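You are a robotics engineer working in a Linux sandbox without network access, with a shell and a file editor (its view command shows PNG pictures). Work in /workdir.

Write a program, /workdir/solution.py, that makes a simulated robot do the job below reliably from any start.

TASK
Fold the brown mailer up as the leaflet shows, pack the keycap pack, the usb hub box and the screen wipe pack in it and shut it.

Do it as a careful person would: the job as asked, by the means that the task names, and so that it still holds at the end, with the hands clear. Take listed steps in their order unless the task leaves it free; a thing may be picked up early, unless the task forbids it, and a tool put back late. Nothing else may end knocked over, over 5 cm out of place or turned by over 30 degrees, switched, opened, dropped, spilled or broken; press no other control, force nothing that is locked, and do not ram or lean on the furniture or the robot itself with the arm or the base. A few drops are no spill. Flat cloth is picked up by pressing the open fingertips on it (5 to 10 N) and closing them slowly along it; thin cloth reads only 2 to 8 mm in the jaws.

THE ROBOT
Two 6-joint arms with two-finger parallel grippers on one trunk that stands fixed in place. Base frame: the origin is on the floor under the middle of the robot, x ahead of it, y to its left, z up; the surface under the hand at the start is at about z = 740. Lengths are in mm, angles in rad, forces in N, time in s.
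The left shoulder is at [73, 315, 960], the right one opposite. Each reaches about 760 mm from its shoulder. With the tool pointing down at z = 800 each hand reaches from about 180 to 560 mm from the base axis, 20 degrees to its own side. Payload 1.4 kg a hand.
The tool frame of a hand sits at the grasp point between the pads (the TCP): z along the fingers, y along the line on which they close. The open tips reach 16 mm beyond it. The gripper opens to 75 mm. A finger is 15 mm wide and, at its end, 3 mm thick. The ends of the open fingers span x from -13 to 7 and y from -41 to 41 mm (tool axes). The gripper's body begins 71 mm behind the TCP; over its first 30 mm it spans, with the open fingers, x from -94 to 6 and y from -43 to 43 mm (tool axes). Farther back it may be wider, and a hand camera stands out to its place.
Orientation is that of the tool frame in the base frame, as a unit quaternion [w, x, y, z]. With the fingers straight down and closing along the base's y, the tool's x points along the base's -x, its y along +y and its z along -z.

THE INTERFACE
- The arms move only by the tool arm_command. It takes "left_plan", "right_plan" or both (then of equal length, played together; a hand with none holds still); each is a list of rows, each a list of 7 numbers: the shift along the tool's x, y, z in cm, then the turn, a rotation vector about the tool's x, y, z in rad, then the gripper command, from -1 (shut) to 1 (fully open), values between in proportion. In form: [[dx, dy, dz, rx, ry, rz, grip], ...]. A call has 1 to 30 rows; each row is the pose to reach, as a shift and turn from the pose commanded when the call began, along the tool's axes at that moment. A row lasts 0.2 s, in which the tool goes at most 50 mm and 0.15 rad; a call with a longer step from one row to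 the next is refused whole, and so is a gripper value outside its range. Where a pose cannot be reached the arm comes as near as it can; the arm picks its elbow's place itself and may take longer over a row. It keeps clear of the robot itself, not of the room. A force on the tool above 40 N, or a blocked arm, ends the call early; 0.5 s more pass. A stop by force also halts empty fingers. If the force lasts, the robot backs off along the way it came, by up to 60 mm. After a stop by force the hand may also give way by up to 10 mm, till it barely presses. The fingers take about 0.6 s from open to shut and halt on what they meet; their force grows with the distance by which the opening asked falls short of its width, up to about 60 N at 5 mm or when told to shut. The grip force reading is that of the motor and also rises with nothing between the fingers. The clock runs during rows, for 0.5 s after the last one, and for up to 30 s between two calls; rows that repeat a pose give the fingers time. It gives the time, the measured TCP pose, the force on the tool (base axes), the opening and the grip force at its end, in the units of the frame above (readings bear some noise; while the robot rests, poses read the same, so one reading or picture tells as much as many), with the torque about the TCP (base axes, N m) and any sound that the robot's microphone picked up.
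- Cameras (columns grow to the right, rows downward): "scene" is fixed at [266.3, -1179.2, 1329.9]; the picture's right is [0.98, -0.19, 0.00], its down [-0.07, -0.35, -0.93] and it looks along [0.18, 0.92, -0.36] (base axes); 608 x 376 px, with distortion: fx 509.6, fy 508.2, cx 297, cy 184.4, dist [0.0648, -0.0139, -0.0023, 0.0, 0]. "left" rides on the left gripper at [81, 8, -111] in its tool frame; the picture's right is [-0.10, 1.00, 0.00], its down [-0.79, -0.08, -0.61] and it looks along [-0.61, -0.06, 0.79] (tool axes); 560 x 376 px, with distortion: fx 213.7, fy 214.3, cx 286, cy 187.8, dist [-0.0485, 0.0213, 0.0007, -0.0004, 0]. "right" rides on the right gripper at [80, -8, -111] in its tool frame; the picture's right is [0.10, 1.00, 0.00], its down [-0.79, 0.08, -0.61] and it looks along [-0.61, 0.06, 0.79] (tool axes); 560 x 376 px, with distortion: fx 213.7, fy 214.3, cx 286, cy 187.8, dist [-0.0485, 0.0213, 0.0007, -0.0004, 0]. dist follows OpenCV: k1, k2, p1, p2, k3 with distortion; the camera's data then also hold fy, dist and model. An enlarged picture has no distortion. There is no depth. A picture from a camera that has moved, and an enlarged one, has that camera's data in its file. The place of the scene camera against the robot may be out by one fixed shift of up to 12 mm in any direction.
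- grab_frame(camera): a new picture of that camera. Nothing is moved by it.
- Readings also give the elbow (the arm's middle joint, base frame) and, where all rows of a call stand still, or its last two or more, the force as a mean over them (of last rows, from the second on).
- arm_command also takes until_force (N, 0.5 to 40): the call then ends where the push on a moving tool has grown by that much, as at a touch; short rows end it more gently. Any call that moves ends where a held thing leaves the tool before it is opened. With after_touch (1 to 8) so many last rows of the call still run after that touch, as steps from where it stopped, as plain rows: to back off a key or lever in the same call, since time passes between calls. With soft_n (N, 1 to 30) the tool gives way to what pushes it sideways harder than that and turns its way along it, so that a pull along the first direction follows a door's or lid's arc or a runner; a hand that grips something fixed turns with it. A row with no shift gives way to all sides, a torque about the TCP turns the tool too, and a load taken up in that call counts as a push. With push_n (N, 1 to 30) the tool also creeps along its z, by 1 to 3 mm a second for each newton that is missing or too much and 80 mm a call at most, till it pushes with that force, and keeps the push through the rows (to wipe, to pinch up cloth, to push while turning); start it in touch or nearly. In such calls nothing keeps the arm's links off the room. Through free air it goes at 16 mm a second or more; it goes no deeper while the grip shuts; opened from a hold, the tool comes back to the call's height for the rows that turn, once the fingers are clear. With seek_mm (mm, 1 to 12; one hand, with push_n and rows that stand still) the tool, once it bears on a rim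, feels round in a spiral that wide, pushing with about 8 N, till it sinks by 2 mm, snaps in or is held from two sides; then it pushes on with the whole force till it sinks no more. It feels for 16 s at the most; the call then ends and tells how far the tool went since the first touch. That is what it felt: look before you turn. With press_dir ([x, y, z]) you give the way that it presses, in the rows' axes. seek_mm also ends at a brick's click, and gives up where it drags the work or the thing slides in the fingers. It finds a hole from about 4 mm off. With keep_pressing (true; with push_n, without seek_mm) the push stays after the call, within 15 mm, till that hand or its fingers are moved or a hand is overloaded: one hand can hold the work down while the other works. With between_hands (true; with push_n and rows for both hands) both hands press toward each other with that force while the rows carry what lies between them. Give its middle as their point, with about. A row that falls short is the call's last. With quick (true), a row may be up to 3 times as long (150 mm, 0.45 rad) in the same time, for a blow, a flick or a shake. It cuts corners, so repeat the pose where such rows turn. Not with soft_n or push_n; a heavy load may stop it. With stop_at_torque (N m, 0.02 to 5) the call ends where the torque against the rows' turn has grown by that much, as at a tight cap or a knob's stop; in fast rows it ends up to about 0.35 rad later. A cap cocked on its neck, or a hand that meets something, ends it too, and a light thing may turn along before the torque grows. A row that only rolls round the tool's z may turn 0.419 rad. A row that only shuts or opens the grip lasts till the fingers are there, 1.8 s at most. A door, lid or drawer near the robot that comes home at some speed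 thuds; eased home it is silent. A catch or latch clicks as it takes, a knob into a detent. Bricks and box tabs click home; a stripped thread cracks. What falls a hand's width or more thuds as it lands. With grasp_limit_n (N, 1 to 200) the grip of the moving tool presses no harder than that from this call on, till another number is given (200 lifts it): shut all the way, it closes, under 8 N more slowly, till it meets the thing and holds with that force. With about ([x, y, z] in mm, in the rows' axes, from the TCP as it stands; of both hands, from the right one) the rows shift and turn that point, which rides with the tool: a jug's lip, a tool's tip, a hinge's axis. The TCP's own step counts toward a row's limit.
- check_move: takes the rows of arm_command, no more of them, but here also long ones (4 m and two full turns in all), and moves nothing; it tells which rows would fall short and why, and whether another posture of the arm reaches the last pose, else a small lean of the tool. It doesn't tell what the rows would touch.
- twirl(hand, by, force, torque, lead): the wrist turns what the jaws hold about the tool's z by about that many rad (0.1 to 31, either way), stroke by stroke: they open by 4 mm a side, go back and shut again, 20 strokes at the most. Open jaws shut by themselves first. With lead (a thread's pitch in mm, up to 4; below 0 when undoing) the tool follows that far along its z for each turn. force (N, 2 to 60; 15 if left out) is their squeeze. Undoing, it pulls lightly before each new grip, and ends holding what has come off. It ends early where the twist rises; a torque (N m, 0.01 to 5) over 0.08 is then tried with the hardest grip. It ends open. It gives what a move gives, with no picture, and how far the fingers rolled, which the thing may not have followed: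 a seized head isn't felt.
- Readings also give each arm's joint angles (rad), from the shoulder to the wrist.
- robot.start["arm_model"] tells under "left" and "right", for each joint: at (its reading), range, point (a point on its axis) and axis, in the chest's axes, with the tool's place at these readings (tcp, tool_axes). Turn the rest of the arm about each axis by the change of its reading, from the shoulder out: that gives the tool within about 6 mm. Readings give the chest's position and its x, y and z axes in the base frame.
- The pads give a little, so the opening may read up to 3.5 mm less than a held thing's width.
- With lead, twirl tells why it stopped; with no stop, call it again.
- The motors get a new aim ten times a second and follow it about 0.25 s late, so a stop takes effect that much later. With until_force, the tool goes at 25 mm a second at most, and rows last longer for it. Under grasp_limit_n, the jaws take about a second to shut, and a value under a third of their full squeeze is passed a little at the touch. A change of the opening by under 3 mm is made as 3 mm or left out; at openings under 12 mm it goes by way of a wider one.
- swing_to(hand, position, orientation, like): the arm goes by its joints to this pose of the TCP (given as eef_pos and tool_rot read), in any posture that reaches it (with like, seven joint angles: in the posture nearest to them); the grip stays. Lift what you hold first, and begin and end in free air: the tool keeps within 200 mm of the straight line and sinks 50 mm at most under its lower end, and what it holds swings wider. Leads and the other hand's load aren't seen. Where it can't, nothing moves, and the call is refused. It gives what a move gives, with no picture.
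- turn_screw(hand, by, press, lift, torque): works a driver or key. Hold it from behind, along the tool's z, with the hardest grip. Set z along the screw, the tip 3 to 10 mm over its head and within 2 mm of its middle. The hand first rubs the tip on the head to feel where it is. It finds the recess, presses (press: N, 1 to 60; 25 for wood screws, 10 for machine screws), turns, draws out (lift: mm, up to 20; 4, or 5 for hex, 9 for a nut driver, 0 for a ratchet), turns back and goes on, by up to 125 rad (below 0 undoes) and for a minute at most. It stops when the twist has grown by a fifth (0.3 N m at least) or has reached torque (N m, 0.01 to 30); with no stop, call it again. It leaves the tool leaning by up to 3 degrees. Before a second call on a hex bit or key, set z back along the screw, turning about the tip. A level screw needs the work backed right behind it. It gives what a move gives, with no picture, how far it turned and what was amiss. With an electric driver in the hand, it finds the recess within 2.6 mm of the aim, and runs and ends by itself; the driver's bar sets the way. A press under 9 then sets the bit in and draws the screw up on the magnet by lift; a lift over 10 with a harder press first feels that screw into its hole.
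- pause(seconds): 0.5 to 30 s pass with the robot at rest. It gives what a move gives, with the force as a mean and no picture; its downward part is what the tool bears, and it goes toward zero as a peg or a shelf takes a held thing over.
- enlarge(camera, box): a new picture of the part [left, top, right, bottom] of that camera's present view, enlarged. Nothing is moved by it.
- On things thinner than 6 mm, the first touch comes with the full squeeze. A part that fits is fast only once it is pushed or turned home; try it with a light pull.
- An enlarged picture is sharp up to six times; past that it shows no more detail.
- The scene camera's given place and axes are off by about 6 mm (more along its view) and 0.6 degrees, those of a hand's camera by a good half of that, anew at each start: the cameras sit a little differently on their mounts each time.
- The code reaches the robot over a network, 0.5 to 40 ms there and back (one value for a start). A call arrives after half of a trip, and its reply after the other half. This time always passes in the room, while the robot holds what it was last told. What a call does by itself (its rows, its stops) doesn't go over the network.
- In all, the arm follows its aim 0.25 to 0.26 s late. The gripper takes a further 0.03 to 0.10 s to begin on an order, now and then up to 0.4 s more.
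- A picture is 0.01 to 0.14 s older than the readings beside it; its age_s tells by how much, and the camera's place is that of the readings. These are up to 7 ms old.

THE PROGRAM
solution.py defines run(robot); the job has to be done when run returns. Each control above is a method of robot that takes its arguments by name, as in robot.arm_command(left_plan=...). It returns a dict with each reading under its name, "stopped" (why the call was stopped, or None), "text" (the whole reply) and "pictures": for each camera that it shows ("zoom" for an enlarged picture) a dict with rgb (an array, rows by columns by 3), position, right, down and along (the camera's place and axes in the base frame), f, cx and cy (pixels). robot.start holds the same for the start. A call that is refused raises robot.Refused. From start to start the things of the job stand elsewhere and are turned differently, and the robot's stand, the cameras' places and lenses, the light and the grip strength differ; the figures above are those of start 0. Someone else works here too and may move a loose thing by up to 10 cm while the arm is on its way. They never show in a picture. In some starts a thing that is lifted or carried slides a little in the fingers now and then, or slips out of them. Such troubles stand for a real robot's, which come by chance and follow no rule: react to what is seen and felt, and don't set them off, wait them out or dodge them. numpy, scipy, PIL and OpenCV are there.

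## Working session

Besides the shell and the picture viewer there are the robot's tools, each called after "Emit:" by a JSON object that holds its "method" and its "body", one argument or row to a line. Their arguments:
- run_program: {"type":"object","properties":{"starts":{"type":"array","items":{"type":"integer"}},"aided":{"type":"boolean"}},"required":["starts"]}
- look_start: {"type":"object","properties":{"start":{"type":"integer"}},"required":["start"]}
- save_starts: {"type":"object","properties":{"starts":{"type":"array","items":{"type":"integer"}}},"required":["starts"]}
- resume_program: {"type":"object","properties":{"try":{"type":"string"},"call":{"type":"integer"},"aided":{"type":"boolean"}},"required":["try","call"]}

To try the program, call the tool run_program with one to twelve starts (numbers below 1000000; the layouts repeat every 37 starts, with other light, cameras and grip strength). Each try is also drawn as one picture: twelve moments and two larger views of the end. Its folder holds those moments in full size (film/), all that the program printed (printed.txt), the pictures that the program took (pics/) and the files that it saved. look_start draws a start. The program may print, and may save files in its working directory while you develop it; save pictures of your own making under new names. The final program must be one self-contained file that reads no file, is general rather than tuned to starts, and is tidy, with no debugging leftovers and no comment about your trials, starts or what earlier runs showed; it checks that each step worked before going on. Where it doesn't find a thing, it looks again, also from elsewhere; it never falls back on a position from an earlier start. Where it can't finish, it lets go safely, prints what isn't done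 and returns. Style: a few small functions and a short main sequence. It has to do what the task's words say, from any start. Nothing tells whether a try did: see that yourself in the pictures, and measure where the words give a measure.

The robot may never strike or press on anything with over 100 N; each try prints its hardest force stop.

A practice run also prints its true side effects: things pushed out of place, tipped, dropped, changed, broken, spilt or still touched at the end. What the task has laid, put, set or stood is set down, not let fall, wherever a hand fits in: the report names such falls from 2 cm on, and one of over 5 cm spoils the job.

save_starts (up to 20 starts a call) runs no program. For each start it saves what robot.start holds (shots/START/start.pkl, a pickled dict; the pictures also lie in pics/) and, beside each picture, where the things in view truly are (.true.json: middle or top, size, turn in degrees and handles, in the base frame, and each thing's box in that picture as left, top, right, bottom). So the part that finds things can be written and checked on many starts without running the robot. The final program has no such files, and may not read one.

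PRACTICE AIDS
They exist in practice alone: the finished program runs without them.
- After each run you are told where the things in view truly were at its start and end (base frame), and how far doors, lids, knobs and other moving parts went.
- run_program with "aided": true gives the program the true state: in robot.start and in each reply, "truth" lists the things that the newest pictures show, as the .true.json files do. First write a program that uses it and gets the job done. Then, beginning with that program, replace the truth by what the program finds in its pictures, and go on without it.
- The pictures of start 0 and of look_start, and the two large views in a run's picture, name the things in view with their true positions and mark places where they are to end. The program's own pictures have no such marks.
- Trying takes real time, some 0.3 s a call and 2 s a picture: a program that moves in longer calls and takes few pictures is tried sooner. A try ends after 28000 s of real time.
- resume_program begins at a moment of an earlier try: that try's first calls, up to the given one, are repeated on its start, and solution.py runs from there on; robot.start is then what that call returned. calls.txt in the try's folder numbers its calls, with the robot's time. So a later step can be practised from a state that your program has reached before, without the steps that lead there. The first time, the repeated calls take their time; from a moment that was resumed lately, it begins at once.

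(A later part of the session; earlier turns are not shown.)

View /workdir/runs/107_start1118/film.png

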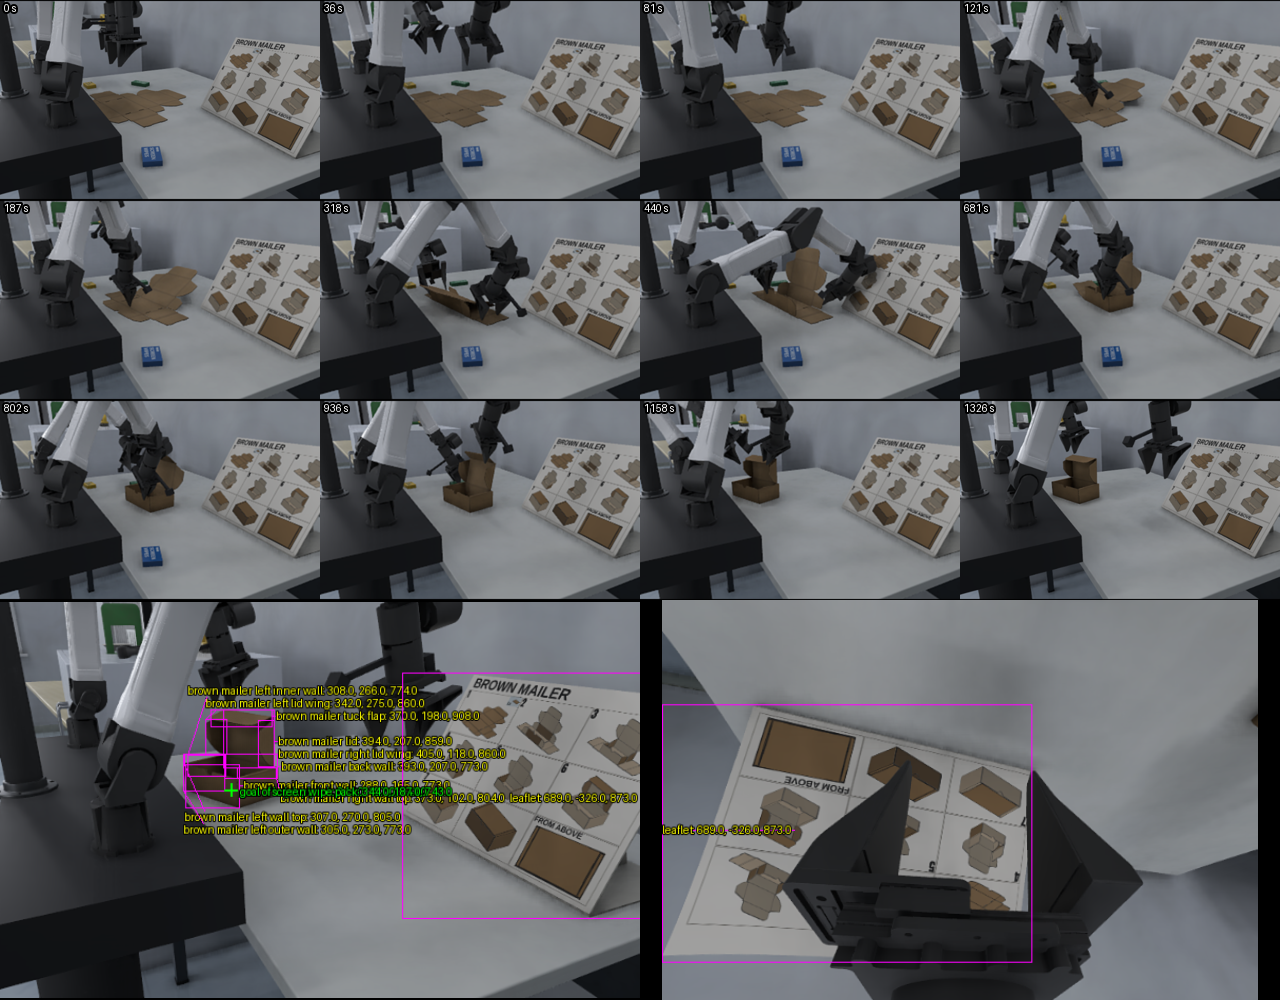

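```bash
cd /workdir; cat src/steps.py
```

```text
# ------------------------------------------------------------------ folding

SPRING_BACK = .58  # the share of its deepest fold that a crease keeps, about
EARS = ("back ear", 1), ("front ear", -1)
DWELL = 12  # seconds for which a fold is held so that it sets
# v, z, roll, opening and push of the inner finger as it takes a side wall over and down
RAISE_PATH = (120, 100, 32, 75, -1, 0), (80, 104, 30, 75, -1, -.5)
ROLL_PATH = ((53, 90, 30, 75, -1, -1.5), (42, 70, 22, 66, 0, -2),
             (46, 45, 8, 54, 1, -1.5), (50, 25, 3, 48, 1, 0), (58, 15, 0, 40, 0, 0), (70, 15, 0, 27, 0, 0), (80, 16, 0, 16, 0, 0))
# angles of the lid and of its tuck flap, and the push on the flap and along it, as the lid comes down
SHUT_PATH = ((5, 90, 3.3, 0, 40), (16, 93, 3.3, .5), (27, 96, 3.3, .8), (38, 102, 3.3, 1.4), (49, 108, 3.3, 1.9),
             (57, 109, 3.3, 1.9), (63, 109, 3, 1.9), (69, 106, 2.5, 1.9))


def overfold(hand, crease, fold, least, first, most, place=LOOKOUT):
    """Folds a crease farther and farther past its place till it springs back to no less than `least`."""
    folds, top, hand.job.unsure = hand.job.mailer.folds, first, [crease]
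    for _ in range(4):
        if folds[crease] >= least:
            return
        fold(top)
        folds[crease] = SPRING_BACK * top
        hand.look(crease, place=place)
        if folds[crease] < .4 * top:
            break
        top = min(most, top * (least + 3) / folds[crease])
    if folds[crease] < least - 4:
        raise Trouble(f"the {crease} crease stays at {folds[crease]:.0f} degrees")


def at_back(hand, angle, bend=1.0, inward=1.0, out=0):
    """The open fingers astride the lid's wing, the far one behind it, as the back wall stands at this angle."""
    def by_angle(*values):
        return np.interp(angle, (10, 40, 80, 100, 125, 155), values)
    lean, along = by_angle(-2, 8, 20, 15, 5, 5), angle + 4 * bend
    slope, overlap = max(lean, angle + 7 * bend - 90), min(16, 70 * sin(min(hand.job.mailer.folds["back"], 90)) - 4)
    edge = folded(("wing", LEFT), (216.3 + out, 100 + .37 * out, 0), 4 * bend, 7 * bend, angle)
    edge += overlap * np.array([sin(slope), 0, -cos(slope)])
    point = edge + (folded("lid", (152, 79, -2), 7, angle) - edge) * by_angle(0, 0, 0, 0, 1, 1)
    inward, onward = by_angle(5, 3, 1.5, 1.5, 1, 0) * inward, by_angle(1.5, 1.5, 1.2, 1.2, 1.8, 4.5) * bend
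    du, dz = arc_push(along, inward, onward)
    return hand.at(point, (by_angle(62, 65, 85, 95, 107, 107), by_angle(36, 36, 42, 48, 56, 56), -lean), 70,
                   (du, -inward * by_angle(.37, .2, 0, 0, 0, 0), dz), 1)


def arc_push(angle, inward, onward):
    """Level and upward part of a push toward the hinge of a panel at this angle and around it."""
    return -inward * cos(angle) - onward * sin(angle), onward * cos(angle) - inward * sin(angle)


def pry(hand, at_edge, inward, onward, top):
    """Lifts a flat panel by a finger pad pressed on its edge, and holds it up so that it then stays off the table."""
    hand.travel(at_edge(0, 0, 0, 10).but((0, 0, 25)))
    hand.go(at_edge(0, 0, 0, 8), at_edge(0, 0, -3, 8), step=5)
    hand.trim[2] = (hand.tip() - hand.aim.tip)[2]
    hand.go(at_edge(0, 0, -.5, 8), at_edge(0, 2, -1, 0), *[at_edge(0, 4, -1, 0)] * 2, step=5)
    way = unit(hand.aim.push * (1, 1, 0))
    hand.trim += way * np.clip((hand.tip() - hand.aim.tip) @ way, 0, 8)
    hand.go(*[at_edge(0, *push, 0) for push in ((1.5, -4), (1.5, -4), (inward, -4), (inward, -2), (inward, 0))])
    hand.go(*[at_edge(angle, inward, onward * min(1, angle / 12), 0) for angle in np.linspace(2, top, 8)], step=4)
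    hand.job.wait(8)
    hand.go(at_edge(.75 * top, inward, onward, 0), at_edge(.55 * top, inward / 2, 0, 0), at_edge(.5 * top, 0, 0, 0),
            at_edge(.5 * top, 0, 0, 18), step=5)


def lift_back(hand):
    """Pries the lid, and the back wall with it, off the table by the edge of its wing."""
    def at_edge(angle, inward, onward, out, pitch=None):
        bend = min(.65 * angle, 10)
        edge = folded(("wing", LEFT), (216.3 + out, 100 + .37 * out, 0), .6 * bend, bend, angle) + (0, 0, 3)
        du, dz = arc_push(angle + bend / 2, inward, onward)
        return hand.at(edge, (66, pitch or least_pitch, 5, min(angle + bend, 32)), 66, (du, -.37 * inward, dz), 1)
    least_pitch = next((pitch for pitch in (26, 30, 34) if hand.reaches(at_edge(0, 0, 0, 10, pitch).but((0, 0, 25)))), 38)
    pry(hand, at_edge, 5, 1.2, 42)
    hand.job.mailer.folds["back"] = 18
    hand.look("back")


def push_back(hand, top):
    """Takes the lid's wing between the open fingers and pushes the back wall up to this angle."""
    rest = hand.job.mailer.folds["back"]
    hand.travel(at_back(hand, .88 * rest, 0, 0, 30).but((0, 0, 40 * cos(rest))))
    hand.go(at_back(hand, .88 * rest, 0, 0, 20), at_back(hand, .88 * rest, 0, 0), *[at_back(hand, rest, 0)] * 2,
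            *[at_back(hand, angle) for angle in np.linspace(rest + 10, top, 10)], step=9)


def fold_back(hand, top):
    """Folds the back wall to this angle, lets the crease set and eases it back."""
    push_back(hand, top)
    hand.follow(*[at_back(hand, top)] * 3, most=10)
    hand.job.wait(DWELL)
    hand.trim[:] = 0
    hand.go(*[at_back(hand, angle) for angle in np.linspace(top, .72 * top, 6)], at_back(hand, .6 * top, .3, 0),
            at_back(hand, .5 * top, 0, 0, 5), at_back(hand, .5 * top, 0, 0, 40), step=10)


def raise_back(job):
    """Raises the back wall half way, so that the lid is clear of the table."""
    hand, folds = job.hand(LEFT), job.mailer.folds
    place_mailer(job, job.first_site)
    with hand.other.holding((max(-5, 303 - job.mailer.place[0]), 35, 6), (90, 28, -12), (2, 0, -20)):
        if folds["back"] < 5:
            lift_back(hand)
        if folds["back"] < 5:
            raise Trouble("the lid did not come off the table")
        overfold(hand, "back", lambda top: fold_back(hand, top), 33, 72, 74)


def stand_back(job):
    """Folds the back wall till it stays upright."""
    hand = job.hand(LEFT)
    place_mailer(job, np.minimum(job.site, (job.mailer.place[0], 0, 0)))
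    with hand.other.holding((0, 178, 6), (90, 35, 0), (0, 0, -20), 70, 70):
        overfold(hand, "back", lambda top: fold_back(hand, top), 82, 149, 153)


def at_front(hand, angle, inward, onward, out, overlap):
    """The open fingers astride the front wall's edge, the near one `overlap` behind it."""
    lean = np.interp(angle, (100, 140), (-10, -18))
    slope, (du, dz) = max(lean, angle - 90), arc_push(angle, inward, onward)
    point = folded("front", (-119 - out, 42, 0), angle) - overlap * np.array([sin(slope), 0, cos(slope)])
    return hand.at(point, (90, np.interp(angle, (20, 90), (25, 38)), lean), 36, (-du, 0, dz), -1)


def tip_up(hand):
    """Lifts the blank by its upright lid while the front wall is held flat, which bends that wall's crease."""
    def on_wing(rise, pull=0.0):
        return hand.at((113 * cos(rise) - 48, 96, 120 + 113 * sin(rise)), (90, 45, 0), 0, (0, 0, pull))
    push_back(hand, 80)
    hand.go(*[on_wing(9)] * 4, *[on_wing(rise, 3) for rise in range(12, 65, 4)], step=9)
    hand.job.wait(8)
    hand.go(on_wing(45, 2), on_wing(35, 1), on_wing(25))
    hand.go(*[at_back(hand, angle, bend, 0, out).but(hand.job.mailer.axes @ (-8, 0, 38))
              for angle, bend, out in ((80, .5, 0), (65, 0, 0), (60, 0, 5), (60, 0, 45))])
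    hand.job.mailer.folds.update(front=20, back=42)


def fold_front(hand, top):
    """Folds the front wall to this angle, lets the crease set and eases it back."""
    def at_wall(angle, inward=1, onward=1.0, out=0):
        return at_front(hand, angle, inward * np.interp(angle, (20, 60, 100), (7, 2, 0)),
                        onward * np.interp(angle, (20, 125, 150), (4, 3.5, 7)), out, min(12, 62 * sin(rest) - 3))
    rest = hand.job.mailer.folds["front"]
    hand.travel(at_front(hand, rest, 0, 0, 16, 0).but((0, 0, 15)))
    hand.go(at_wall(rest, 0, 0, 10), at_wall(rest, 0, 0), at_wall(rest, 1, 0), at_wall(rest, 1, .25), step=5)
    hand.go(*[at_wall(angle) for angle in np.linspace(rest + 10, top, 12)], step=4)
    hand.job.wait(DWELL)
    hand.go(*[at_wall(angle, 0, .25) for angle in np.linspace(top, .6 * top, 6)],
            at_wall(.48 * top, 0, 0, 2), at_wall(.5 * top, 0, 0, 35), step=6)


def stand_front(job):
    """Folds the front wall till it stays upright."""
    hand, folds = job.hand(RIGHT), job.mailer.folds
    place_mailer(job, np.array([max(365, job.table_edge + 100), 0, 0]))
    if folds["front"] < 12:
        with hand.holding((-71, 15, 6), (90, 22, -7), (0, 0, -22)):
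            tip_up(hand.other)
        hand.look("front", "back")
    if folds["front"] < 12:
        raise Trouble("the front wall did not come off the table")
    with hand.other.holding((22, 25, 6), (75, 30, 22), (-5, 0, -22)):
        overfold(hand, "front", lambda top: fold_front(hand, top), 79, 141, 144)


def holding_front(hand):
    """Holds the mailer by pinching its front wall."""
    hand.look()
    return hand.holding((-56.5, 52, 43), (90, 35, 0), (0, 0, -18), 44, aside=-58 * cos(hand.job.mailer.folds["front"]))


def holding_side(hand):
    """Holds the box by pressing on its finished side wall."""
    return hand.holding((-10, 91.5, 70), (0, 20, 33), (0, 0, -14))


def fold_ear(hand, name, end):
    """Sweeps an ear inward with the shut fingers; `end` is 1 at the back and -1 at the front."""
    def at_ear(angle, reach=37, z=None):
        point = (end * (57.5 - reach * sin(angle) + 5 * cos(angle)), 90 + reach * cos(angle) + 5 * sin(angle),
                 z or np.interp(angle, (50, 110), (25, 33)))
        return hand.at(point, (11, np.interp(angle, (10, 100), (10, 50)), 41) if end > 0 else (90, 50, 0))
    hand.travel(at_ear(50, 75, 100), *[at_ear(angle, 75, 45) for angle in (50, 10, -35)])
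    hand.follow(*map(at_ear, np.linspace(-35, 151 + 7 * end, 12)))
    hand.check_free()
    hand.job.wait(DWELL)
    hand.go(*map(at_ear, (125, 105, 85, 60)), at_ear(50, 75, 50), at_ear(50, 75, 100), step=10)
    hand.job.mailer.folds[name, hand.side] = 85


def fold_ears(job, side):
    """Folds both ears of one side in."""
    hand, folds = job.hand(side), job.mailer.folds
    job.unsure = [(name, side) for name, _ in EARS]
    with holding_front(hand.other):
        for name, end in EARS:
            if folds[name, side] < 45:
                fold_ear(hand, name, end)
        hand.look(*job.unsure)
        if min(map(folds.get, job.unsure)) < 45:
            raise Trouble("an ear still sticks out")


def lean_lid(hand):
    """Pinches the lid, stands the back wall upright and leans the lid back, so that the side walls pass its wings."""
    def at_lid(lid, back, width=0, v=84, pull=0.0):
        return hand.at(folded("lid", (148, v, 1.5), lid, back), (90, 62, 0, lid + back - 90), width, (-pull, 0, 0))
    rest = [hand.job.mailer.folds[name] for name in ("lid", "back")]
    hand.travel(at_lid(*rest, 40, 175).but((-30, 0, 40)), at_lid(*rest, 40, 155))
    hand.follow(at_lid(*rest, 40, 135), at_lid(*rest, 40), step=10)
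    hand.go(*[at_lid(*rest)] * 3)
    hand.follow(at_lid(rest[0], 92, pull=1), at_lid(-10, 92, pull=2.5), at_lid(-27, 92, pull=3), step=4, most=8)
    hand.job.wait(4)
    hand.go(at_lid(-18, 92, pull=2), at_lid(-9, 92, pull=.5), *[at_lid(-9, 90, 30)] * 3, at_lid(-9, 90, 30, 160))
    hand.look("back", "lid")


def tip_sideways(hand):
    """Rolls the box by its front wall onto the far side wall, which bends that wall's crease."""
    def rolled(angle):
        turn = rotation(np.radians(angle) * hand.side * hand.job.mailer.axes[:, 0])
        return Aim(hinge + turn @ (hold.tip - hinge) + (0, hand.side * angle, 0), turn @ hold.axes, 0, (0, 0, -1))
    hold, hinge = hand.aim, hand.job.mailer.world((0, -93.3 * hand.side, 0))
    hand.other.rest()
    hand.go(*map(rolled, np.linspace(0, 47, 11)))
    hand.job.wait(8)
    hand.go(*map(rolled, np.linspace(47, 4, 10)))
    hand.follow(rolled(2), rolled(0), most=5)
    hand.go(rolled(0).toward(hold, .4), hold)


def raise_side(hand):
    """Gets the shut fingers under the side wall's edge and lifts it half way."""
    def edge(angle):
        return folded(("inner", LEFT), (-5, 224.5, 0), folds["inner", hand.side], folds["top", hand.side], angle)

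    def under_edge(angle, inward=1, onward=1, out=0):
        point = edge(angle) + (0, 3 + out, 0) - min(18, edge(rest)[2] - 5) * np.array([0, cos(63), sin(63)])
        return hand.at(point, (0, 35, 38), 0, (0, *arc_push(angle, inward, onward)))
    folds = hand.job.mailer.folds
    rest = folds["outer", hand.side]
    if edge(rest)[2] < 15:
        raise Trouble("the side wall did not come off the table")
    hand.travel(under_edge(rest + 10, 0, 0, 30).but((0, 0, 20)))
    hand.follow(under_edge(rest, 0, 0, 20), under_edge(rest, 0, 0, 5), under_edge(rest, 0, 0), most=8)
    hand.go(*[under_edge(angle) for angle in np.linspace(rest, 45, 3)], step=5)
    hand.trim[:] = 0


def roll_side(hand):
    """Rolls the side wall up, over the ears and down into the box."""
    def aims(*path):
        return [hand.at((np.interp(z, (25, 88), (11, 2)), v, z), (0, 43, roll), width, (0, *push), -1)
                for v, z, roll, width, *push in path]
    folds = hand.job.mailer.folds
    if folds["top", hand.side] + folds["inner", hand.side] < 40:
        raise_side(hand)
    else:
        hand.travel(*aims((170, 110, 32, 75, 0, 0)))
    for path in (RAISE_PATH, ROLL_PATH):
        hand.go(*aims(*path), step=5)
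        hand.check_free()


def latch_side(hand):
    """Presses on the double wall with the palm while the fingers close it, so that its tabs drop into their slots."""
    def astride(z, width, force=0):
        aim = hand.at((22, 89.8 - max(0, width - 10) / 4, z), (0, 44, 0), width, (0, 0, -force))
        aim.twist = np.cross(aim.push, 63 * aim.axes[:, 2])
        return aim

    def press(force, width=15, then=15):
        hand.go(*[astride(23, 15)] * 3, *[astride(19, width)] * 4,
                *[astride(15, width, share * force) for share in np.linspace(0, 1, 9)], step=4)
        hand.go(*[astride(15, then, share * force) for share in (1, 1, 1, 1, 1, .7, .3, 0, 0)])
    for tries in range(8):
        if not hand.clicked and not hand.other.clicked:
            hand.other.lean_wall(3 + .4 * tries)  # else the top of the double wall lands on the front wall's edge
        if not hand.clicked:
            press(17 + .6 * tries, *((9.6, 9.6) if tries % 2 else (15, 8)))
            press(18)
    if not hand.clicked:
        raise Trouble("the tabs did not click")
    press(20)
    hand.go(astride(24, 30), astride(40, 30), astride(85, 30).but((-19, 0, 0)), astride(100, 30).but((-19, 40 * hand.side, 0)))


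def fold_side(job, side):
    """Makes one double side wall."""
    hand, folds = job.hand(side), job.mailer.folds
    job.unsure = [(name, side) for name in ("outer", "top", "inner")]
    if hand.clicked:
        return folds.update(dict.fromkeys(job.unsure, 90))
    with holding_front(hand.other):
        for ears in ([], EARS):
            if folds["outer", side] < 10:
                for ear in ears:
                    fold_ear(hand, *ear)
                tip_sideways(hand.other)
                hand.look(("outer", side))
        if folds["back"] < 83 or folds["back"] + folds["lid"] > 92:
            lean_lid(hand)
        roll_side(hand)
        folds.update({(name, side): 90 for name in ("outer", "top", "inner", "front ear", "back ear")}, front=90, back=89)
        latch_side(hand)


def fold_tuck(job):
    """Pinches the tuck flap from the side and rolls it over, which also leans the lid back."""
    def at_flap(angle, lid, width=0, v=58):
        return hand.at(folded("tuck", (247.5, v, 1.5), angle, lid, 89), (90, 65, 0, angle + lid - 1), width)

    def fold(top):
        rest, lid, end = folds["tuck"], folds["lid"], max(60, .57 * top)
        hand.travel(at_flap(rest, lid, 40, 150).but((-50, 0, 20)), at_flap(rest, lid, 40, 110))
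        hand.follow(at_flap(rest, lid, 40, 90), at_flap(rest, lid, 40), step=10)
        hand.go(*[at_flap(rest, lid)] * 3,
                *[at_flap(angle, min(lid, (angle - 30) / (top - 30) * (74 - top))) for angle in np.linspace(rest, top, 12)])
        job.wait(5)
        hand.go(*[at_flap(*each) for each in np.linspace((top, 74 - top), (end, -18), 5)],
                *[at_flap(end, -18, 30)] * 2, at_flap(end, -18, 30, 130))
    hand, folds = job.hand(LEFT), job.mailer.folds
    with holding_front(hand.other):
        overfold(hand, "tuck", fold, *((57, 115, 130) if folds["wing", LEFT] < 30 else (46, 78, 80)))


def fold_wing(job, side):
    """Sweeps a wing of the lid inward and squeezes it against the lid."""
    def at_wing(angle, push=0.0, reach=43):
        point = folded(("wing", LEFT), (161.6, 82.3 + reach, -2.5), angle, folds["lid"] + 2 * push * cos(angle), 90)
        return hand.at(point, (88, 60, 0, folds["lid"] - 2), 50, (-push * cos(angle), -push * sin(angle), 0), -1)

    def squeeze(gap, behind=0, v=48):
        return hand.at(folded("lid", (159, v, -behind), folds["lid"], 90), (88, 67, 0, folds["lid"] - 2), gap, finger=1)

    def fold(top):
        rest = folds["wing", side]
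        hand.travel(at_wing(60, 0, 110), at_wing(rest - 20, 0, 80))
        hand.follow(at_wing(rest - 25), *[at_wing(angle, min(3, (angle - rest) / 5)) for angle in np.linspace(rest + 5, 125, 7)],
                    most=15)
        hand.trim[:] = 0
        hand.go(squeeze(35), squeeze(25), *[squeeze(12)] * 2, step=6)
        job.wait(.5 + (top - 150) / 2)
        hand.go(squeeze(20, 0, 53), squeeze(28, 0, 60), squeeze(36, 2, 66), squeeze(44, 4, 72), squeeze(52, 6, 78),
                squeeze(62, 8, 86), *[squeeze(75, 10, 95)] * 2, squeeze(75, 10, 150))
        hand.check_free()
    hand, folds = job.hand(side), job.mailer.folds
    with holding_front(hand.other):
        overfold(hand, ("wing", side), fold, 80, 150, 180, FRONT_LOOKOUT)


def fold_flaps(job):
    """Folds those of the lid's three flaps that do not stand folded yet."""
    folds = job.mailer.folds
    if folds["tuck"] < 42:
        fold_tuck(job)
    for side in (LEFT, RIGHT):
        if folds["wing", side] < 76:
            fold_wing(job, side)


# ------------------------------------------------------ packing and shutting

PACKING_WAYS = (-38, -38, 3), (19, 6.5, 9), (56, 47.5, 11)
BETWEEN_WINGS = 74  # how far to the side a pack may reach without lying under a wing of the lid


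def in_box(hand, v, z, back=0, pitch=33):
    """An aim `v` to the left of the box's middle, drawn `back` along the fingers; the wrist leans clear of wall and lid."""
    aim = hand.at((4, v * hand.side, z), (0, pitch, -.27 * v * hand.side))
    return aim.but(-back * aim.axes[:, 2])


def put_in(job, pack, first, last, hover):
    """Lowers the pack into the box `first` to the left of its middle, and slides it up to its neighbour, to `last`."""
    def at_place(v, above, back=0):
        return in_box(hand, v, CARD + GRIP_HEIGHT + hover + above, back, min(pitch, 36))
    for tries_left in (2, 1, 0):
        if any(is_packed(pack, job.mailer, view) for view in job.look()):
            return
        if not tries_left:
            raise Trouble(f"the {pack.name} does not stay in the box")
        hand, pitch = take(job, pack, PACKING_PITCHES)
        with holding_side(hand.other):
            hand.go(hand.aim.but((0, 0, 40)), step=10)
            hand.trim[:] = 0
            hand.go(*[hand.at(point, (0, min(pitch, 36), 0)) for point in ((-20, 210, 100), (-48, 145, 105))],
                    at_place(first, 22, 85), at_place(first, 22, 45), step=16)
            hand.follow(at_place(first, 12, 20), at_place(first, 10), most=8)
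            hand.follow(at_place(first, 0), at_place(last, 0), step=3, most=10, repeats=2)
            release(hand, 6)
            pack.put(*job.mailer.world((4, last, 0))[:2], job.mailer.place[2])
            hand.go(*[at_place(last, *each).but(width=hand.aim.width) for each in ((10, 10), (10, 110))])


def draw_in(hand, pack, edge):
    """Draws a pack whose edge lies too near the side wall toward the middle, under the shut fingers."""
    start, end = hand.side * (np.array([edge, BETWEEN_WINGS - 4]) - pack.size[1] / 2 - 5)
    top = CARD + pack.size[2] + 3
    with holding_side(hand.other):
        hand.travel(hand.at((-60, 100, 140), (0, 33, 0)), in_box(hand, start, top + 22, 85))
        hand.follow(in_box(hand, start, top + 12, 20), in_box(hand, start, top + 8), most=8)
        hand.go(*[in_box(hand, start, top).but(push=(0, 0, -force)) for force in (0, 2, 4, 4)], step=3)
        for pull in np.arange(2, 8, .6):
            hand.go(in_box(hand, end, top).but(push=(0, -pull * hand.side, -4)), step=3)
            if (hand.tip() - hand.aim.tip)[1] * hand.side < 1:
                break
        hand.go(in_box(hand, end, top), in_box(hand, end, top + 12, 10), in_box(hand, end, top + 12, 110))


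def close_up(job):
    """Makes sure that the packs leave room for the lid's wings."""
    for slack in (0, 1, 2, 3, 6):
        edges = {(hand.other, pack): far_edge(pack, job.mailer, view, -hand.side)
                 for hand, view in zip(job.arms, job.look()) for pack in job.packs}
        if max(edges.values()) <= BETWEEN_WINGS + slack:
            return
        draw_in(*max(edges, key=edges.get), max(edges.values()))
    raise Trouble("a pack lies in the way of the lid")


def lower_lid(hand):
    """Pulls the lid down by its tuck flap, which is kept bent so that it goes in behind the front wall."""
    def at_flap(lid, tuck, inward=0.0, along=0.0, reach=38, off=0):
        tilt = max(0, lid - 25)
        point = folded("tuck", (229.5 + reach, 15, -off), tuck, lid, 91) + (0, 0, 3.5 * cos(tilt))
        push = (-inward * cos(lid + tuck) - along * cos(lid), 0, -inward * sin(lid + tuck) - along * sin(lid))
        return hand.at(point, (90, 30, 0, tilt), 46, push, -1)

    def on_lid(lid, tilt, force):
        return hand.at(folded("lid", (195.6, 15, 0), lid, 91) + (0, 0, 3.5), (90, 30, 0, tilt), 50, (0, 0, -force), 1)
    rest = np.array([hand.job.mailer.folds[name] for name in ("lid", "tuck")])
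    hand.travel(hand.at((0, 170, 225), (90, 30, 0), 46), at_flap(*rest, off=25))
    hand.follow(at_flap(*rest, reach=42, off=5), at_flap(*rest, 1, 0, 42), at_flap(*rest + (8, 15), 3, -.8, 41),
                *[at_flap(*each) for each in SHUT_PATH if each[0] > rest[0] + 8], most=10)
    hand.trim[:] = 0
    hand.go(on_lid(70, 35, 2), on_lid(78, 15, 3), on_lid(87, -3, 3), step=4)
    hand.go(hand.aim.but((0, 0, 25)), step=6)


def shut(job):
    """Brings the lid down, presses it home and sees that it stays there."""
    hand, folds, job.unsure = job.hand(LEFT), job.mailer.folds, ["lid", "tuck"]
    job.look("tuck")
    if folds["lid"] < 10:
        fold_flaps(job)
    with holding_side(hand.other):
        if folds["lid"] < 60:
            lower_lid(hand)
        press = hand.at((-30, 15, 69), (90, 30, 0), 20)
        hand.go(press.but((0, 0, 30)), press, press.but(push=(0, 0, -5)), step=6)
        job.wait(DWELL)
        hand.go(press, press.but((0, 0, 40)), step=4)
    folds.update(lid=90, tuck=90)
    job.look("lid", place=LOW_LOOKOUT)
    if folds["lid"] < 85:
        raise Trouble("the lid stands open")


# ------------------------------------------------------------------ the job

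TRIES = 6


def let_go(job):
    """Eases off and draws the hands out, the one that holds the mailer last; a pack is put back where it lay."""
    for hand in sorted(job.arms, key=lambda hand: hand is job.holder):
        pack, hand.load = hand.load, None
        hand.restart(hand.sent, hand.aim.width)
        carries, width = pack and hand.width > pack.size[1] - 6, min(75, hand.width + 20)
        aim = hand.aim.but(width=0 if carries else width)
        backs = [aim.but((0, 0, 70 - back) - back * aim.axes[:, 2]) for back in (55, 35, 15, 0) if hand is not job.holder]
        back = next(filter(hand.reaches, backs), aim.but((0, 0, 50)))
        with suppress(Trouble):
            if aim.tip[2] < TABLE + 190:
                hand.go(*[hand.aim] * 3, *[aim] * 3, back, hand.above(back, max(0, TABLE + 170 - back.tip[2])))
            if carries:
                hand.go(hand.grasp.but((0, 0, 100), 0), hand.grasp.but(width=0), *[hand.grasp] * 3, hand.above(hand.grasp, 120))
            hand.go(hand.aim, grasp_limit_n=200)
        p, R = chain(hand.side, hand.sent)[:2]
        with suppress(job.robot.Refused):
            job.take(job.robot.swing_to(hand=hand.name, position=p.tolist(),
                                        orientation=np.roll(Rotation.from_matrix(R).as_quat(), 1).tolist()))
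        hand.restart(hand.sent, hand.aim.width)
    job.holder = None


def look_again(job):
    """Looks at what was last worked on; a mailer that is not where it was is searched for."""
    try:
        job.look(*job.unsure)
    except Trouble:
        job.search(job.mailer)
        job.look(*job.unsure)


def attempt(job, step, *arguments):
    """Does a step; where it goes wrong, lets go, looks and begins it again."""
    for failures in range(TRIES):
        try:
            if failures and step is not survey:
                look_again(job)
            return step(job, *arguments)
        except (Trouble, job.robot.Refused):
            let_go(job)
            if failures == TRIES - 1:
                raise


def steps(job):
    """The job in order: what each step does, its function and its arguments."""
    return [("find the things", survey),
            *[("set the packs aside", make_room, pack) for pack in job.packs],
            ("raise the lid", raise_back),
            ("stand the front wall up", stand_front),
            ("stand the back wall up", stand_back),
            *[("fold the ears in", fold_ears, side) for side in (LEFT, RIGHT)],
            *[("roll the side walls in", fold_side, side) for side in (RIGHT, LEFT)],
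            ("fold the lid's flaps", fold_flaps),
            *[(f"pack the {pack.name}", put_in, pack, *way) for pack, way in zip(job.packs, PACKING_WAYS)],
            ("close the packs up", close_up),
            ("shut the lid", shut)]


def run(robot):
    job = Job(robot)
    undone = steps(job)
    try:
        while undone:
            attempt(job, *undone[0][1:])
            undone.pop(0)
        print("The mailer is folded, packed and shut.")
    except (Trouble, robot.Refused) as trouble:
        print(f"Stopped, as {trouble}. Not done:", ", ".join(dict.fromkeys(name for name, *_ in undone)))
    with suppress(Trouble, robot.Refused):
        job.travel({hand: [hand.at(*REST, 75, frame=BENCH)] for hand in job.arms})
```

```bash
cd /workdir; cat src/job.py
```

```text
# ------------------------------------------------------- hands and eyes

LOOKOUT = (-30, 150, 200), (75, 35, 0)
FRONT_LOOKOUT = (-75, 70, 190), (20, 35, 0)
LOW_LOOKOUT = (-20, 180, 130), (85, 50, 0)
REST = (20, 300, 180), (0, 15, 0)
BENCH = Thing(360, 0, 0)  # where both hands reach best


class Hand(Arm):
    """An arm with its camera, led in the frame of the mailer."""

    def __init__(self, job, side, reading):
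        super().__init__(side, reading)
        self.job, self.mounts = job, []

    @property
    def other(self):
        return self.job.hand(-self.side)

    def at(self, point, angles, width=0, push=(0, 0, 0), finger=0, frame=None):
        """An aim with v counted toward the hand's own side; `finger` puts one fingertip at the point."""
        frame, own = frame or self.job.mailer, np.array([1, self.side, 1])
        axes = frame.axes @ attitude(self.side, *angles)
        return Aim(frame.world(own * point) - finger * self.side * width / 2 * axes[:, 1], axes, width,
                   frame.axes @ (own * push))

    def above(self, aim, height):
        """An aim that high over the given one, drawn in as far as is needed to reach it."""
        easy = self.at(*REST, aim.width, frame=BENCH)
        return next(filter(self.reaches, (aim.but((0, 0, height)).toward(easy, k / 10) for k in range(10))), easy)

    def go(self, *aims, step=8, **options):
        self.job.go({self: aims}, step, **options)

    def travel(self, *aims):
        self.job.travel({self: aims})

    def follow(self, *aims, **options):
        self.job.follow({self: aims}, **options)

    def check_free(self):
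        if np.linalg.norm(self.tip() - self.aim.tip) > 22:
            raise Trouble(f"the {self.name} hand is held back")

    def rest(self):
        self.travel(self.at(*REST, frame=BENCH))

    def look(self, *creases, place=LOOKOUT):
        self.job.look(*creases, hands=[self], place=place)

    def view(self):
        self.job.wait(1)
        picture = self.job.robot.grab_frame(camera=self.name)["pictures"][self.name]
        if self.width > 70 and len(self.mounts) < 3:
            self.mounts.append(fit_mount(picture, *chain(self.side, self.q)[:2], self.width))
        view, mount, (p, R) = View(picture), np.median(self.mounts, 0), self.pose()
        view.eye, view.axes = p + R @ mount[:3], R @ rotation(mount[3:])
        return view

    def calibrate(self):
        """Learns how the hand differs from its readings, from how the flat blank appears to it."""
        view, blank, scale = self.view(), self.job.mailer, np.repeat([1, .01], 3)
        centre = blank.world((50, 0, 0))
        faces = [face - centre for face in blank.faces()]
        fit = Fit([view], "brown", lambda x: [centre - x[:3] + face @ rotation(x[3:] * scale[3:]) for face in faces],
                  np.zeros(6), np.repeat([40, 10], 3))
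        fit.refine((4, 4, 3, 3, 2, 2, 1, 1, 1))
        if fit.agreement() > .85:
            self.learn(fit.x * scale, fit.covariance * np.outer(scale, scale), centre)

    def lean_wall(self, angle, moves=3):
        """Shifts the hand that pinches the front wall till that leans outward by this angle."""
        for _ in range(moves):
            miss = np.degrees(self.side * self.pose()[1][2, 1]) - angle
            if abs(miss) > .7:
                self.trim[0] += np.clip(miss, -6, 6)
                self.go(*[self.aim] * 2)

    @contextmanager
    def holding(self, point, angles, push, opening=0, width=0, aside=0):
        """Holds the mailer down while the other hand, which first looks where it then stands, works on it."""
        hold, self.job.holder = self.at(point, angles, width, push), self
        near = hold.but(aside * self.job.mailer.axes[:, 0], opening)
        self.travel(near.but((0, 0, 50)))
        self.follow(near.but((0, 0, 25)), near.but((0, 0, 8)), step=10, most=5)
        self.go(near, *[hold.but()] * 4)
        if opening > width:
            if self.width < 1:
                raise Trouble("the fingers missed the wall")
            self.job.mailer.put(*self.job.site)
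            hold = self.at(point, angles, width, push)
            self.go(hold.but(), step=4)
        self.go(*[hold.but(push=(0, 0, push[2] * share)) for share in (.4, 1)], hold)
        if opening > width:
            self.lean_wall(1.5, 1)
        if not self.other.load:
            self.other.look()
        if max(np.linalg.norm(self.at(point, angles).tip - hold.tip), hold.tip[2] - self.tip()[2]) > 15:
            raise Trouble("the mailer moved")
        yield
        self.go(*[hold.but()] * 2, *[hold.but(width=opening)] * 3, hold.but((0, 0, 50), opening), step=10)
        self.job.holder = None


class Job(Body):
    """The hands, and the things as they were last seen."""

    def __init__(self, robot):
        super().__init__(robot, [Hand(self, side, robot.start) for side in (LEFT, RIGHT)])
        self.mailer, self.unsure, self.holder = Mailer(), [], None
        self.packs = [Pack("screen wipe pack", "blue", 75, 50, 16), Pack("usb hub box", "green", 90, 40, 18),
                      Pack("keycap pack", "yellow", 70, 45, 18)]

    def hand(self, side):
        return self.arms[int(side < 0)]

    def search(self, *things):
        """Finds the things anywhere on the table, looking from one place after another."""
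        for place in (((-90, 280, 220), (10, 15, 0)), ((-60, 160, 220), (50, 15, 0)), ((-80, 430, 220), (-10, 5, 0)),
                      ((30, 300, 200), (0, 25, 0)), ((-80, 260, 210), (0, 0, 0)), ((20, 470, 200), (-25, 20, 0))):
            self.travel({hand: [hand.at(*place, 75, frame=BENCH)] for hand in self.arms})
            views = [hand.view() for hand in self.arms]
            things = [thing for thing in things if not locate(thing, views)]
            if things:
                views = [View(self.robot.grab_frame(camera="scene")["pictures"]["scene"])]
                things = [thing for thing in things if not locate(thing, views)]
            if not things:
                return
        raise Trouble(f"the {things[0].name} is not to be seen")

    def look(self, *creases, hands=(), place=LOOKOUT):
        """Looks at the mailer and at these creases of it; gives the views."""
        frame = Thing(*np.clip(self.mailer.place, (290, -40, -8), (420, 130, 12)))
        ways = {hand: [hand.at(*place, frame=frame)] for hand in hands or self.arms}
        if any(np.linalg.norm(hand.aim.tip - aim.tip) > 25 for hand, (aim,) in ways.items()):
            self.travel(ways)
        views = [hand.view() for hand in ways]
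        fit_mailer(self.mailer, views, creases)
        return views


# ------------------------------------------------------------ making room

def survey(job):
    """Finds the things, and lets each hand learn on the flat blank where it truly is."""
    job.search(job.mailer)
    for place in (((-20, 190, 200), (45, 15, 0)), ((20, 230, 130), (90, 25, 0)), ((-70, 130, 130), (0, 20, 15)),
                  ((30, 150, 110), (110, 10, -10)), LOOKOUT):
        job.travel({hand: [hand.at(*place, 75, frame=BENCH)] for hand in job.arms})
        for hand in job.arms:
            hand.calibrate()
    views = job.look()
    x, y, turn = job.mailer.place
    job.table_edge, job.table_middle = table_edge(views, min(x - 60, 370)), y
    job.site = np.array([max(390, job.table_edge + 68), 0, 0])
    job.first_site = np.clip((np.vstack(job.mailer.faces())[:, 0].max() - 290, y, turn),
                             (max(292, job.table_edge + 58), 0, 0), (max(360, job.table_edge + 58), 130, 20))
    job.search(*job.packs)


def slide(job, thing, goal, presses):
    """Slides a thing to a place under the fingertips; `presses` gives each hand's point on it and its axes."""
    def aim(point, axes, share, lift=0, force=0, drag=0.0):
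        way = thing.moved(goal).world(point) - thing.world(point)
        return Aim(thing.moved(thing.place + (goal - thing.place) * share).world(point) + (0, 0, lift), axes, 0,
                   force * (drag * way / (np.linalg.norm(way) + 3) - (0, 0, 1)))

    def ways(*stages):
        return {hand: [aim(*press, *stage) for stage in stages] for hand, press in presses.items()}
    end = 1.15  # the fingertips slip a little
    job.travel(ways((0, 50)))
    job.follow(ways((0, 20), (0, 8)), step=12, most=5)
    job.go(ways((0,), (0, 0, 4), *[(0, 0, 7)] * 2, *[(share, 0, 7, .5) for share in (*np.linspace(0, 1, 6), end, end)]), 6)
    job.go(ways((end, 0, 7), (end,), (end, 40)))
    thing.put(*goal)


def press_on_blank(hand, goal):
    """A point on the hand's side of the blank, and tool axes, that the hand reaches all the way to the goal."""
    mailer = hand.job.mailer
    for u, v, yaw, tilt in ((-20, 125, 80, 0), (-20, 125, 50, 10), (-40, 90, 50, 10), (30, 110, 85, 0), (40, 90, 90, -10),
                            (90, 110, 85, 0)):
        point, axes = (u, v * hand.side, 6), attitude(hand.side, yaw, 26, 0, tilt)
        if hand.reaches(*[Aim(mailer.moved(place).world(point) + (dx, 0, 30), axes)
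                          for place in (mailer.place, goal) for dx in (-20, 20)]):
            return point, axes
    raise Trouble("the mailer is out of reach")


def place_mailer(job, goal):
    """Slides the mailer till it is seen to stand at the goal."""
    job.look()
    for slack in np.outer((1, 1, 1, 1.5, 2, 2), (14, 14, 5)):
        if (abs(goal - job.mailer.place) < slack).all():
            return
        slide(job, job.mailer, goal, {hand: press_on_blank(hand, goal) for hand in job.arms})
        job.look()
    raise Trouble("the mailer does not slide")


# ---------------------------------------------------------------- the packs

GRIP_HEIGHT = 10
BESIDE_BOX = 135  # how far to the side fingers and camera are clear of the folded box
PACKING_PITCHES = (33, 38, 27, 44)  # with which a hand gets in under the open lid


def others(job, pack):
    return [other for other in job.packs if other.name != pack.name]


def grasps(hand, pack, pitches=PACKING_PITCHES):
    """The pitches and turns at which the hand can take the pack, clear of the other things; the best first."""
    fingers = pack.world([(0, -40, 0), (0, 40, 0)])
    if any((abs(other.local(fingers)) < other.size / 2 + 12).all(1).any() for other in others(hand.job, pack)):
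        return []
    found = []
    for pitch, turn in product(pitches, pack.place[2] + np.array([0, 180])):
        aim = hand.at((0, 0, 7), (0, pitch, 0), frame=Thing(*pack.place[:2], turn))
        by_box = pitches == PACKING_PITCHES and min(abs(y) for _, y, _ in (aim.camera(), *fingers)) < BESIDE_BOX
        if not by_box and hand.reaches(aim, aim.but((0, 0, 70))):
            found.append((pitch, turn))
    return found


def inspect(hand, pack, aim):
    """Looks at the pack from an aim above it; tells whether it lies where it was thought to."""
    before = pack.place
    if np.linalg.norm(aim.camera() - hand.aim.camera()) > 90:
        high = hand.above(aim, 70)
        hand.travel(hand.above(hand.aim, max(0, high.tip[2] - hand.aim.tip[2])))
        if not hand.reaches(*hand.aim.way_to(high)):
            hand.rest()
        hand.travel(high)
    hand.travel(aim)
    if not locate(pack, [hand.view()]):
        hand.job.search(pack)
    pack.put(*pack.place[:2], before[2] + (pack.place[2] - before[2] + 90) % 180 - 90)
    return np.linalg.norm(pack.place - before) < 15


def draw_clear(hand, pack):
    """Slides a pack that cannot be taken where it lies toward the middle of the hand's reach and away from the others."""
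    def drawback(way):
        gap = min(np.linalg.norm(pack.centre + way * share - other.centre) for other in others(job, pack) for share in (.5, 1))
        return np.linalg.norm(pack.centre + way - handy) + 4 * max(0, 110 - gap)
    job = hand.job
    handy = max(400, job.table_edge + 90), 340 * hand.side, TABLE
    ways = [about_z(turn) @ (80, 0, 0) for turn in range(0, 360, 20)]
    way = min((way for way in ways if way[0] > min(0, job.table_edge + 70 - pack.place[0])), key=drawback)
    for tilt, yaw, pitch in product((0, -15, -30), (hand.bearing(pack.centre), 45, 90, -90), range(25, 60, 5)):
        aim = Aim(pack.world((0, 0, 70)), attitude(hand.side, yaw, pitch, 0, tilt))
        if abs(aim.camera()[1]) > BESIDE_BOX and hand.reaches(aim, aim.but((0, 0, -55) - .2 * way), aim.but(1.15 * way)):
            break
    else:
        raise Trouble(f"the {pack.name} is out of reach")
    if inspect(hand, pack, aim):
        slide(job, pack, pack.place + way, {hand: ((0, 0, pack.size[2] + 3), aim.axes)})


def take(job, pack, pitches):
    """Grips the pack across its width; gives the hand and its pitch."""
    for _ in range(10):
        hand = job.hand(pack.place[1])
        if not grasps(hand, pack, pitches):
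            draw_clear(hand, pack)
            continue
        pitch, turn = grasps(hand, pack, pitches)[0]
        pack.put(*pack.place[:2], turn)
        if all(inspect(hand, pack, hand.at((0, 0, z), (0, pitch, 0), 75, frame=pack)) for z in (70, 32)):
            aim = hand.at((0, 0, GRIP_HEIGHT), (0, pitch, 0), 75, frame=pack)
            hand.follow(aim.but((0, 0, 15)), aim.but((0, 0, 5)), aim, most=6)
            hand.go(*[aim.but(width=0)] * 7, grasp_limit_n=15)
            job.wait(1.5)
            if abs(hand.width - pack.size[1] + 1) > 4:
                break
            hand.load, hand.grasp = pack, aim
            return hand, pitch
    raise Trouble(f"the {pack.name} was not gripped")


def release(hand, play):
    """Opens the fingers by `play` more than the held pack is wide."""
    pack, hand.load = hand.load, None
    if hand.width < pack.size[1] - 6:
        raise Trouble(f"the {pack.name} slipped")
    hand.go(*[hand.aim.but(width=pack.size[1] + play)] * 3, grasp_limit_n=200)


def is_clear(job, pack, margin):
    """Whether the pack lies clear of all that the mailer and the fingers sweep while it is slid and folded."""
    places = [*np.linspace(job.mailer.place, job.first_site, 5), *np.linspace(job.first_site, job.site, 5)]
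    swept = [face for place in places for face in Mailer(*place).faces()]
    swept += [Thing(*job.first_site).world((275, 120, 0)), *Thing(*job.site).world([(0, 275, 0), (0, -275, 0)])]
    return np.linalg.norm(np.vstack(swept) - pack.centre, axis=1).min() > pack.size[0] / 2 + margin


def free_spots(job, hand, pack):
    """Places on the table, the nearest first, where the pack would be out of the way and easy to take."""
    spots = [pack.moved((x, y, np.degrees(np.arctan2(y - 300 * hand.side, x - 60)) - hand.side * slant))
             for x in np.arange(max(280, job.table_edge + 55), 560, 20) for y in hand.side * np.arange(260, 560, 20)
             for slant in (10, 60) if abs(y - job.table_middle) < 500]
    for spot in sorted(spots, key=lambda spot: np.linalg.norm(spot.centre - pack.centre)):
        gap = min(np.linalg.norm(spot.centre - other.centre) for other in others(job, pack))
        if gap > 130 and is_clear(job, spot, 45) and len(grasps(hand, spot)) > 2:
            yield spot


def make_room(job, pack):
    """Sets the pack down elsewhere if it is in the way or lies badly for packing."""
    if is_clear(job, pack, 35) and len(grasps(job.hand(pack.place[1]), pack)) > 1:
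        return
    hand, pitch = take(job, pack, (25, 33, 15, 42, 5, -5, -15, -25))
    lifted = hand.aim.but((0, 0, 30))
    for spot in free_spots(job, hand, pack):
        aim = hand.at((0, 0, GRIP_HEIGHT + 1), (0, pitch, 0), frame=spot)
        if hand.reaches(*lifted.way_to(aim)):
            hand.go(lifted, aim.but((0, 0, 30)), step=14)
            hand.follow(aim.but((0, 0, 8)), aim)
            pack.put(*spot.place)
            break
    release(hand, 20)
    hand.travel(hand.above(hand.aim, 120))
```

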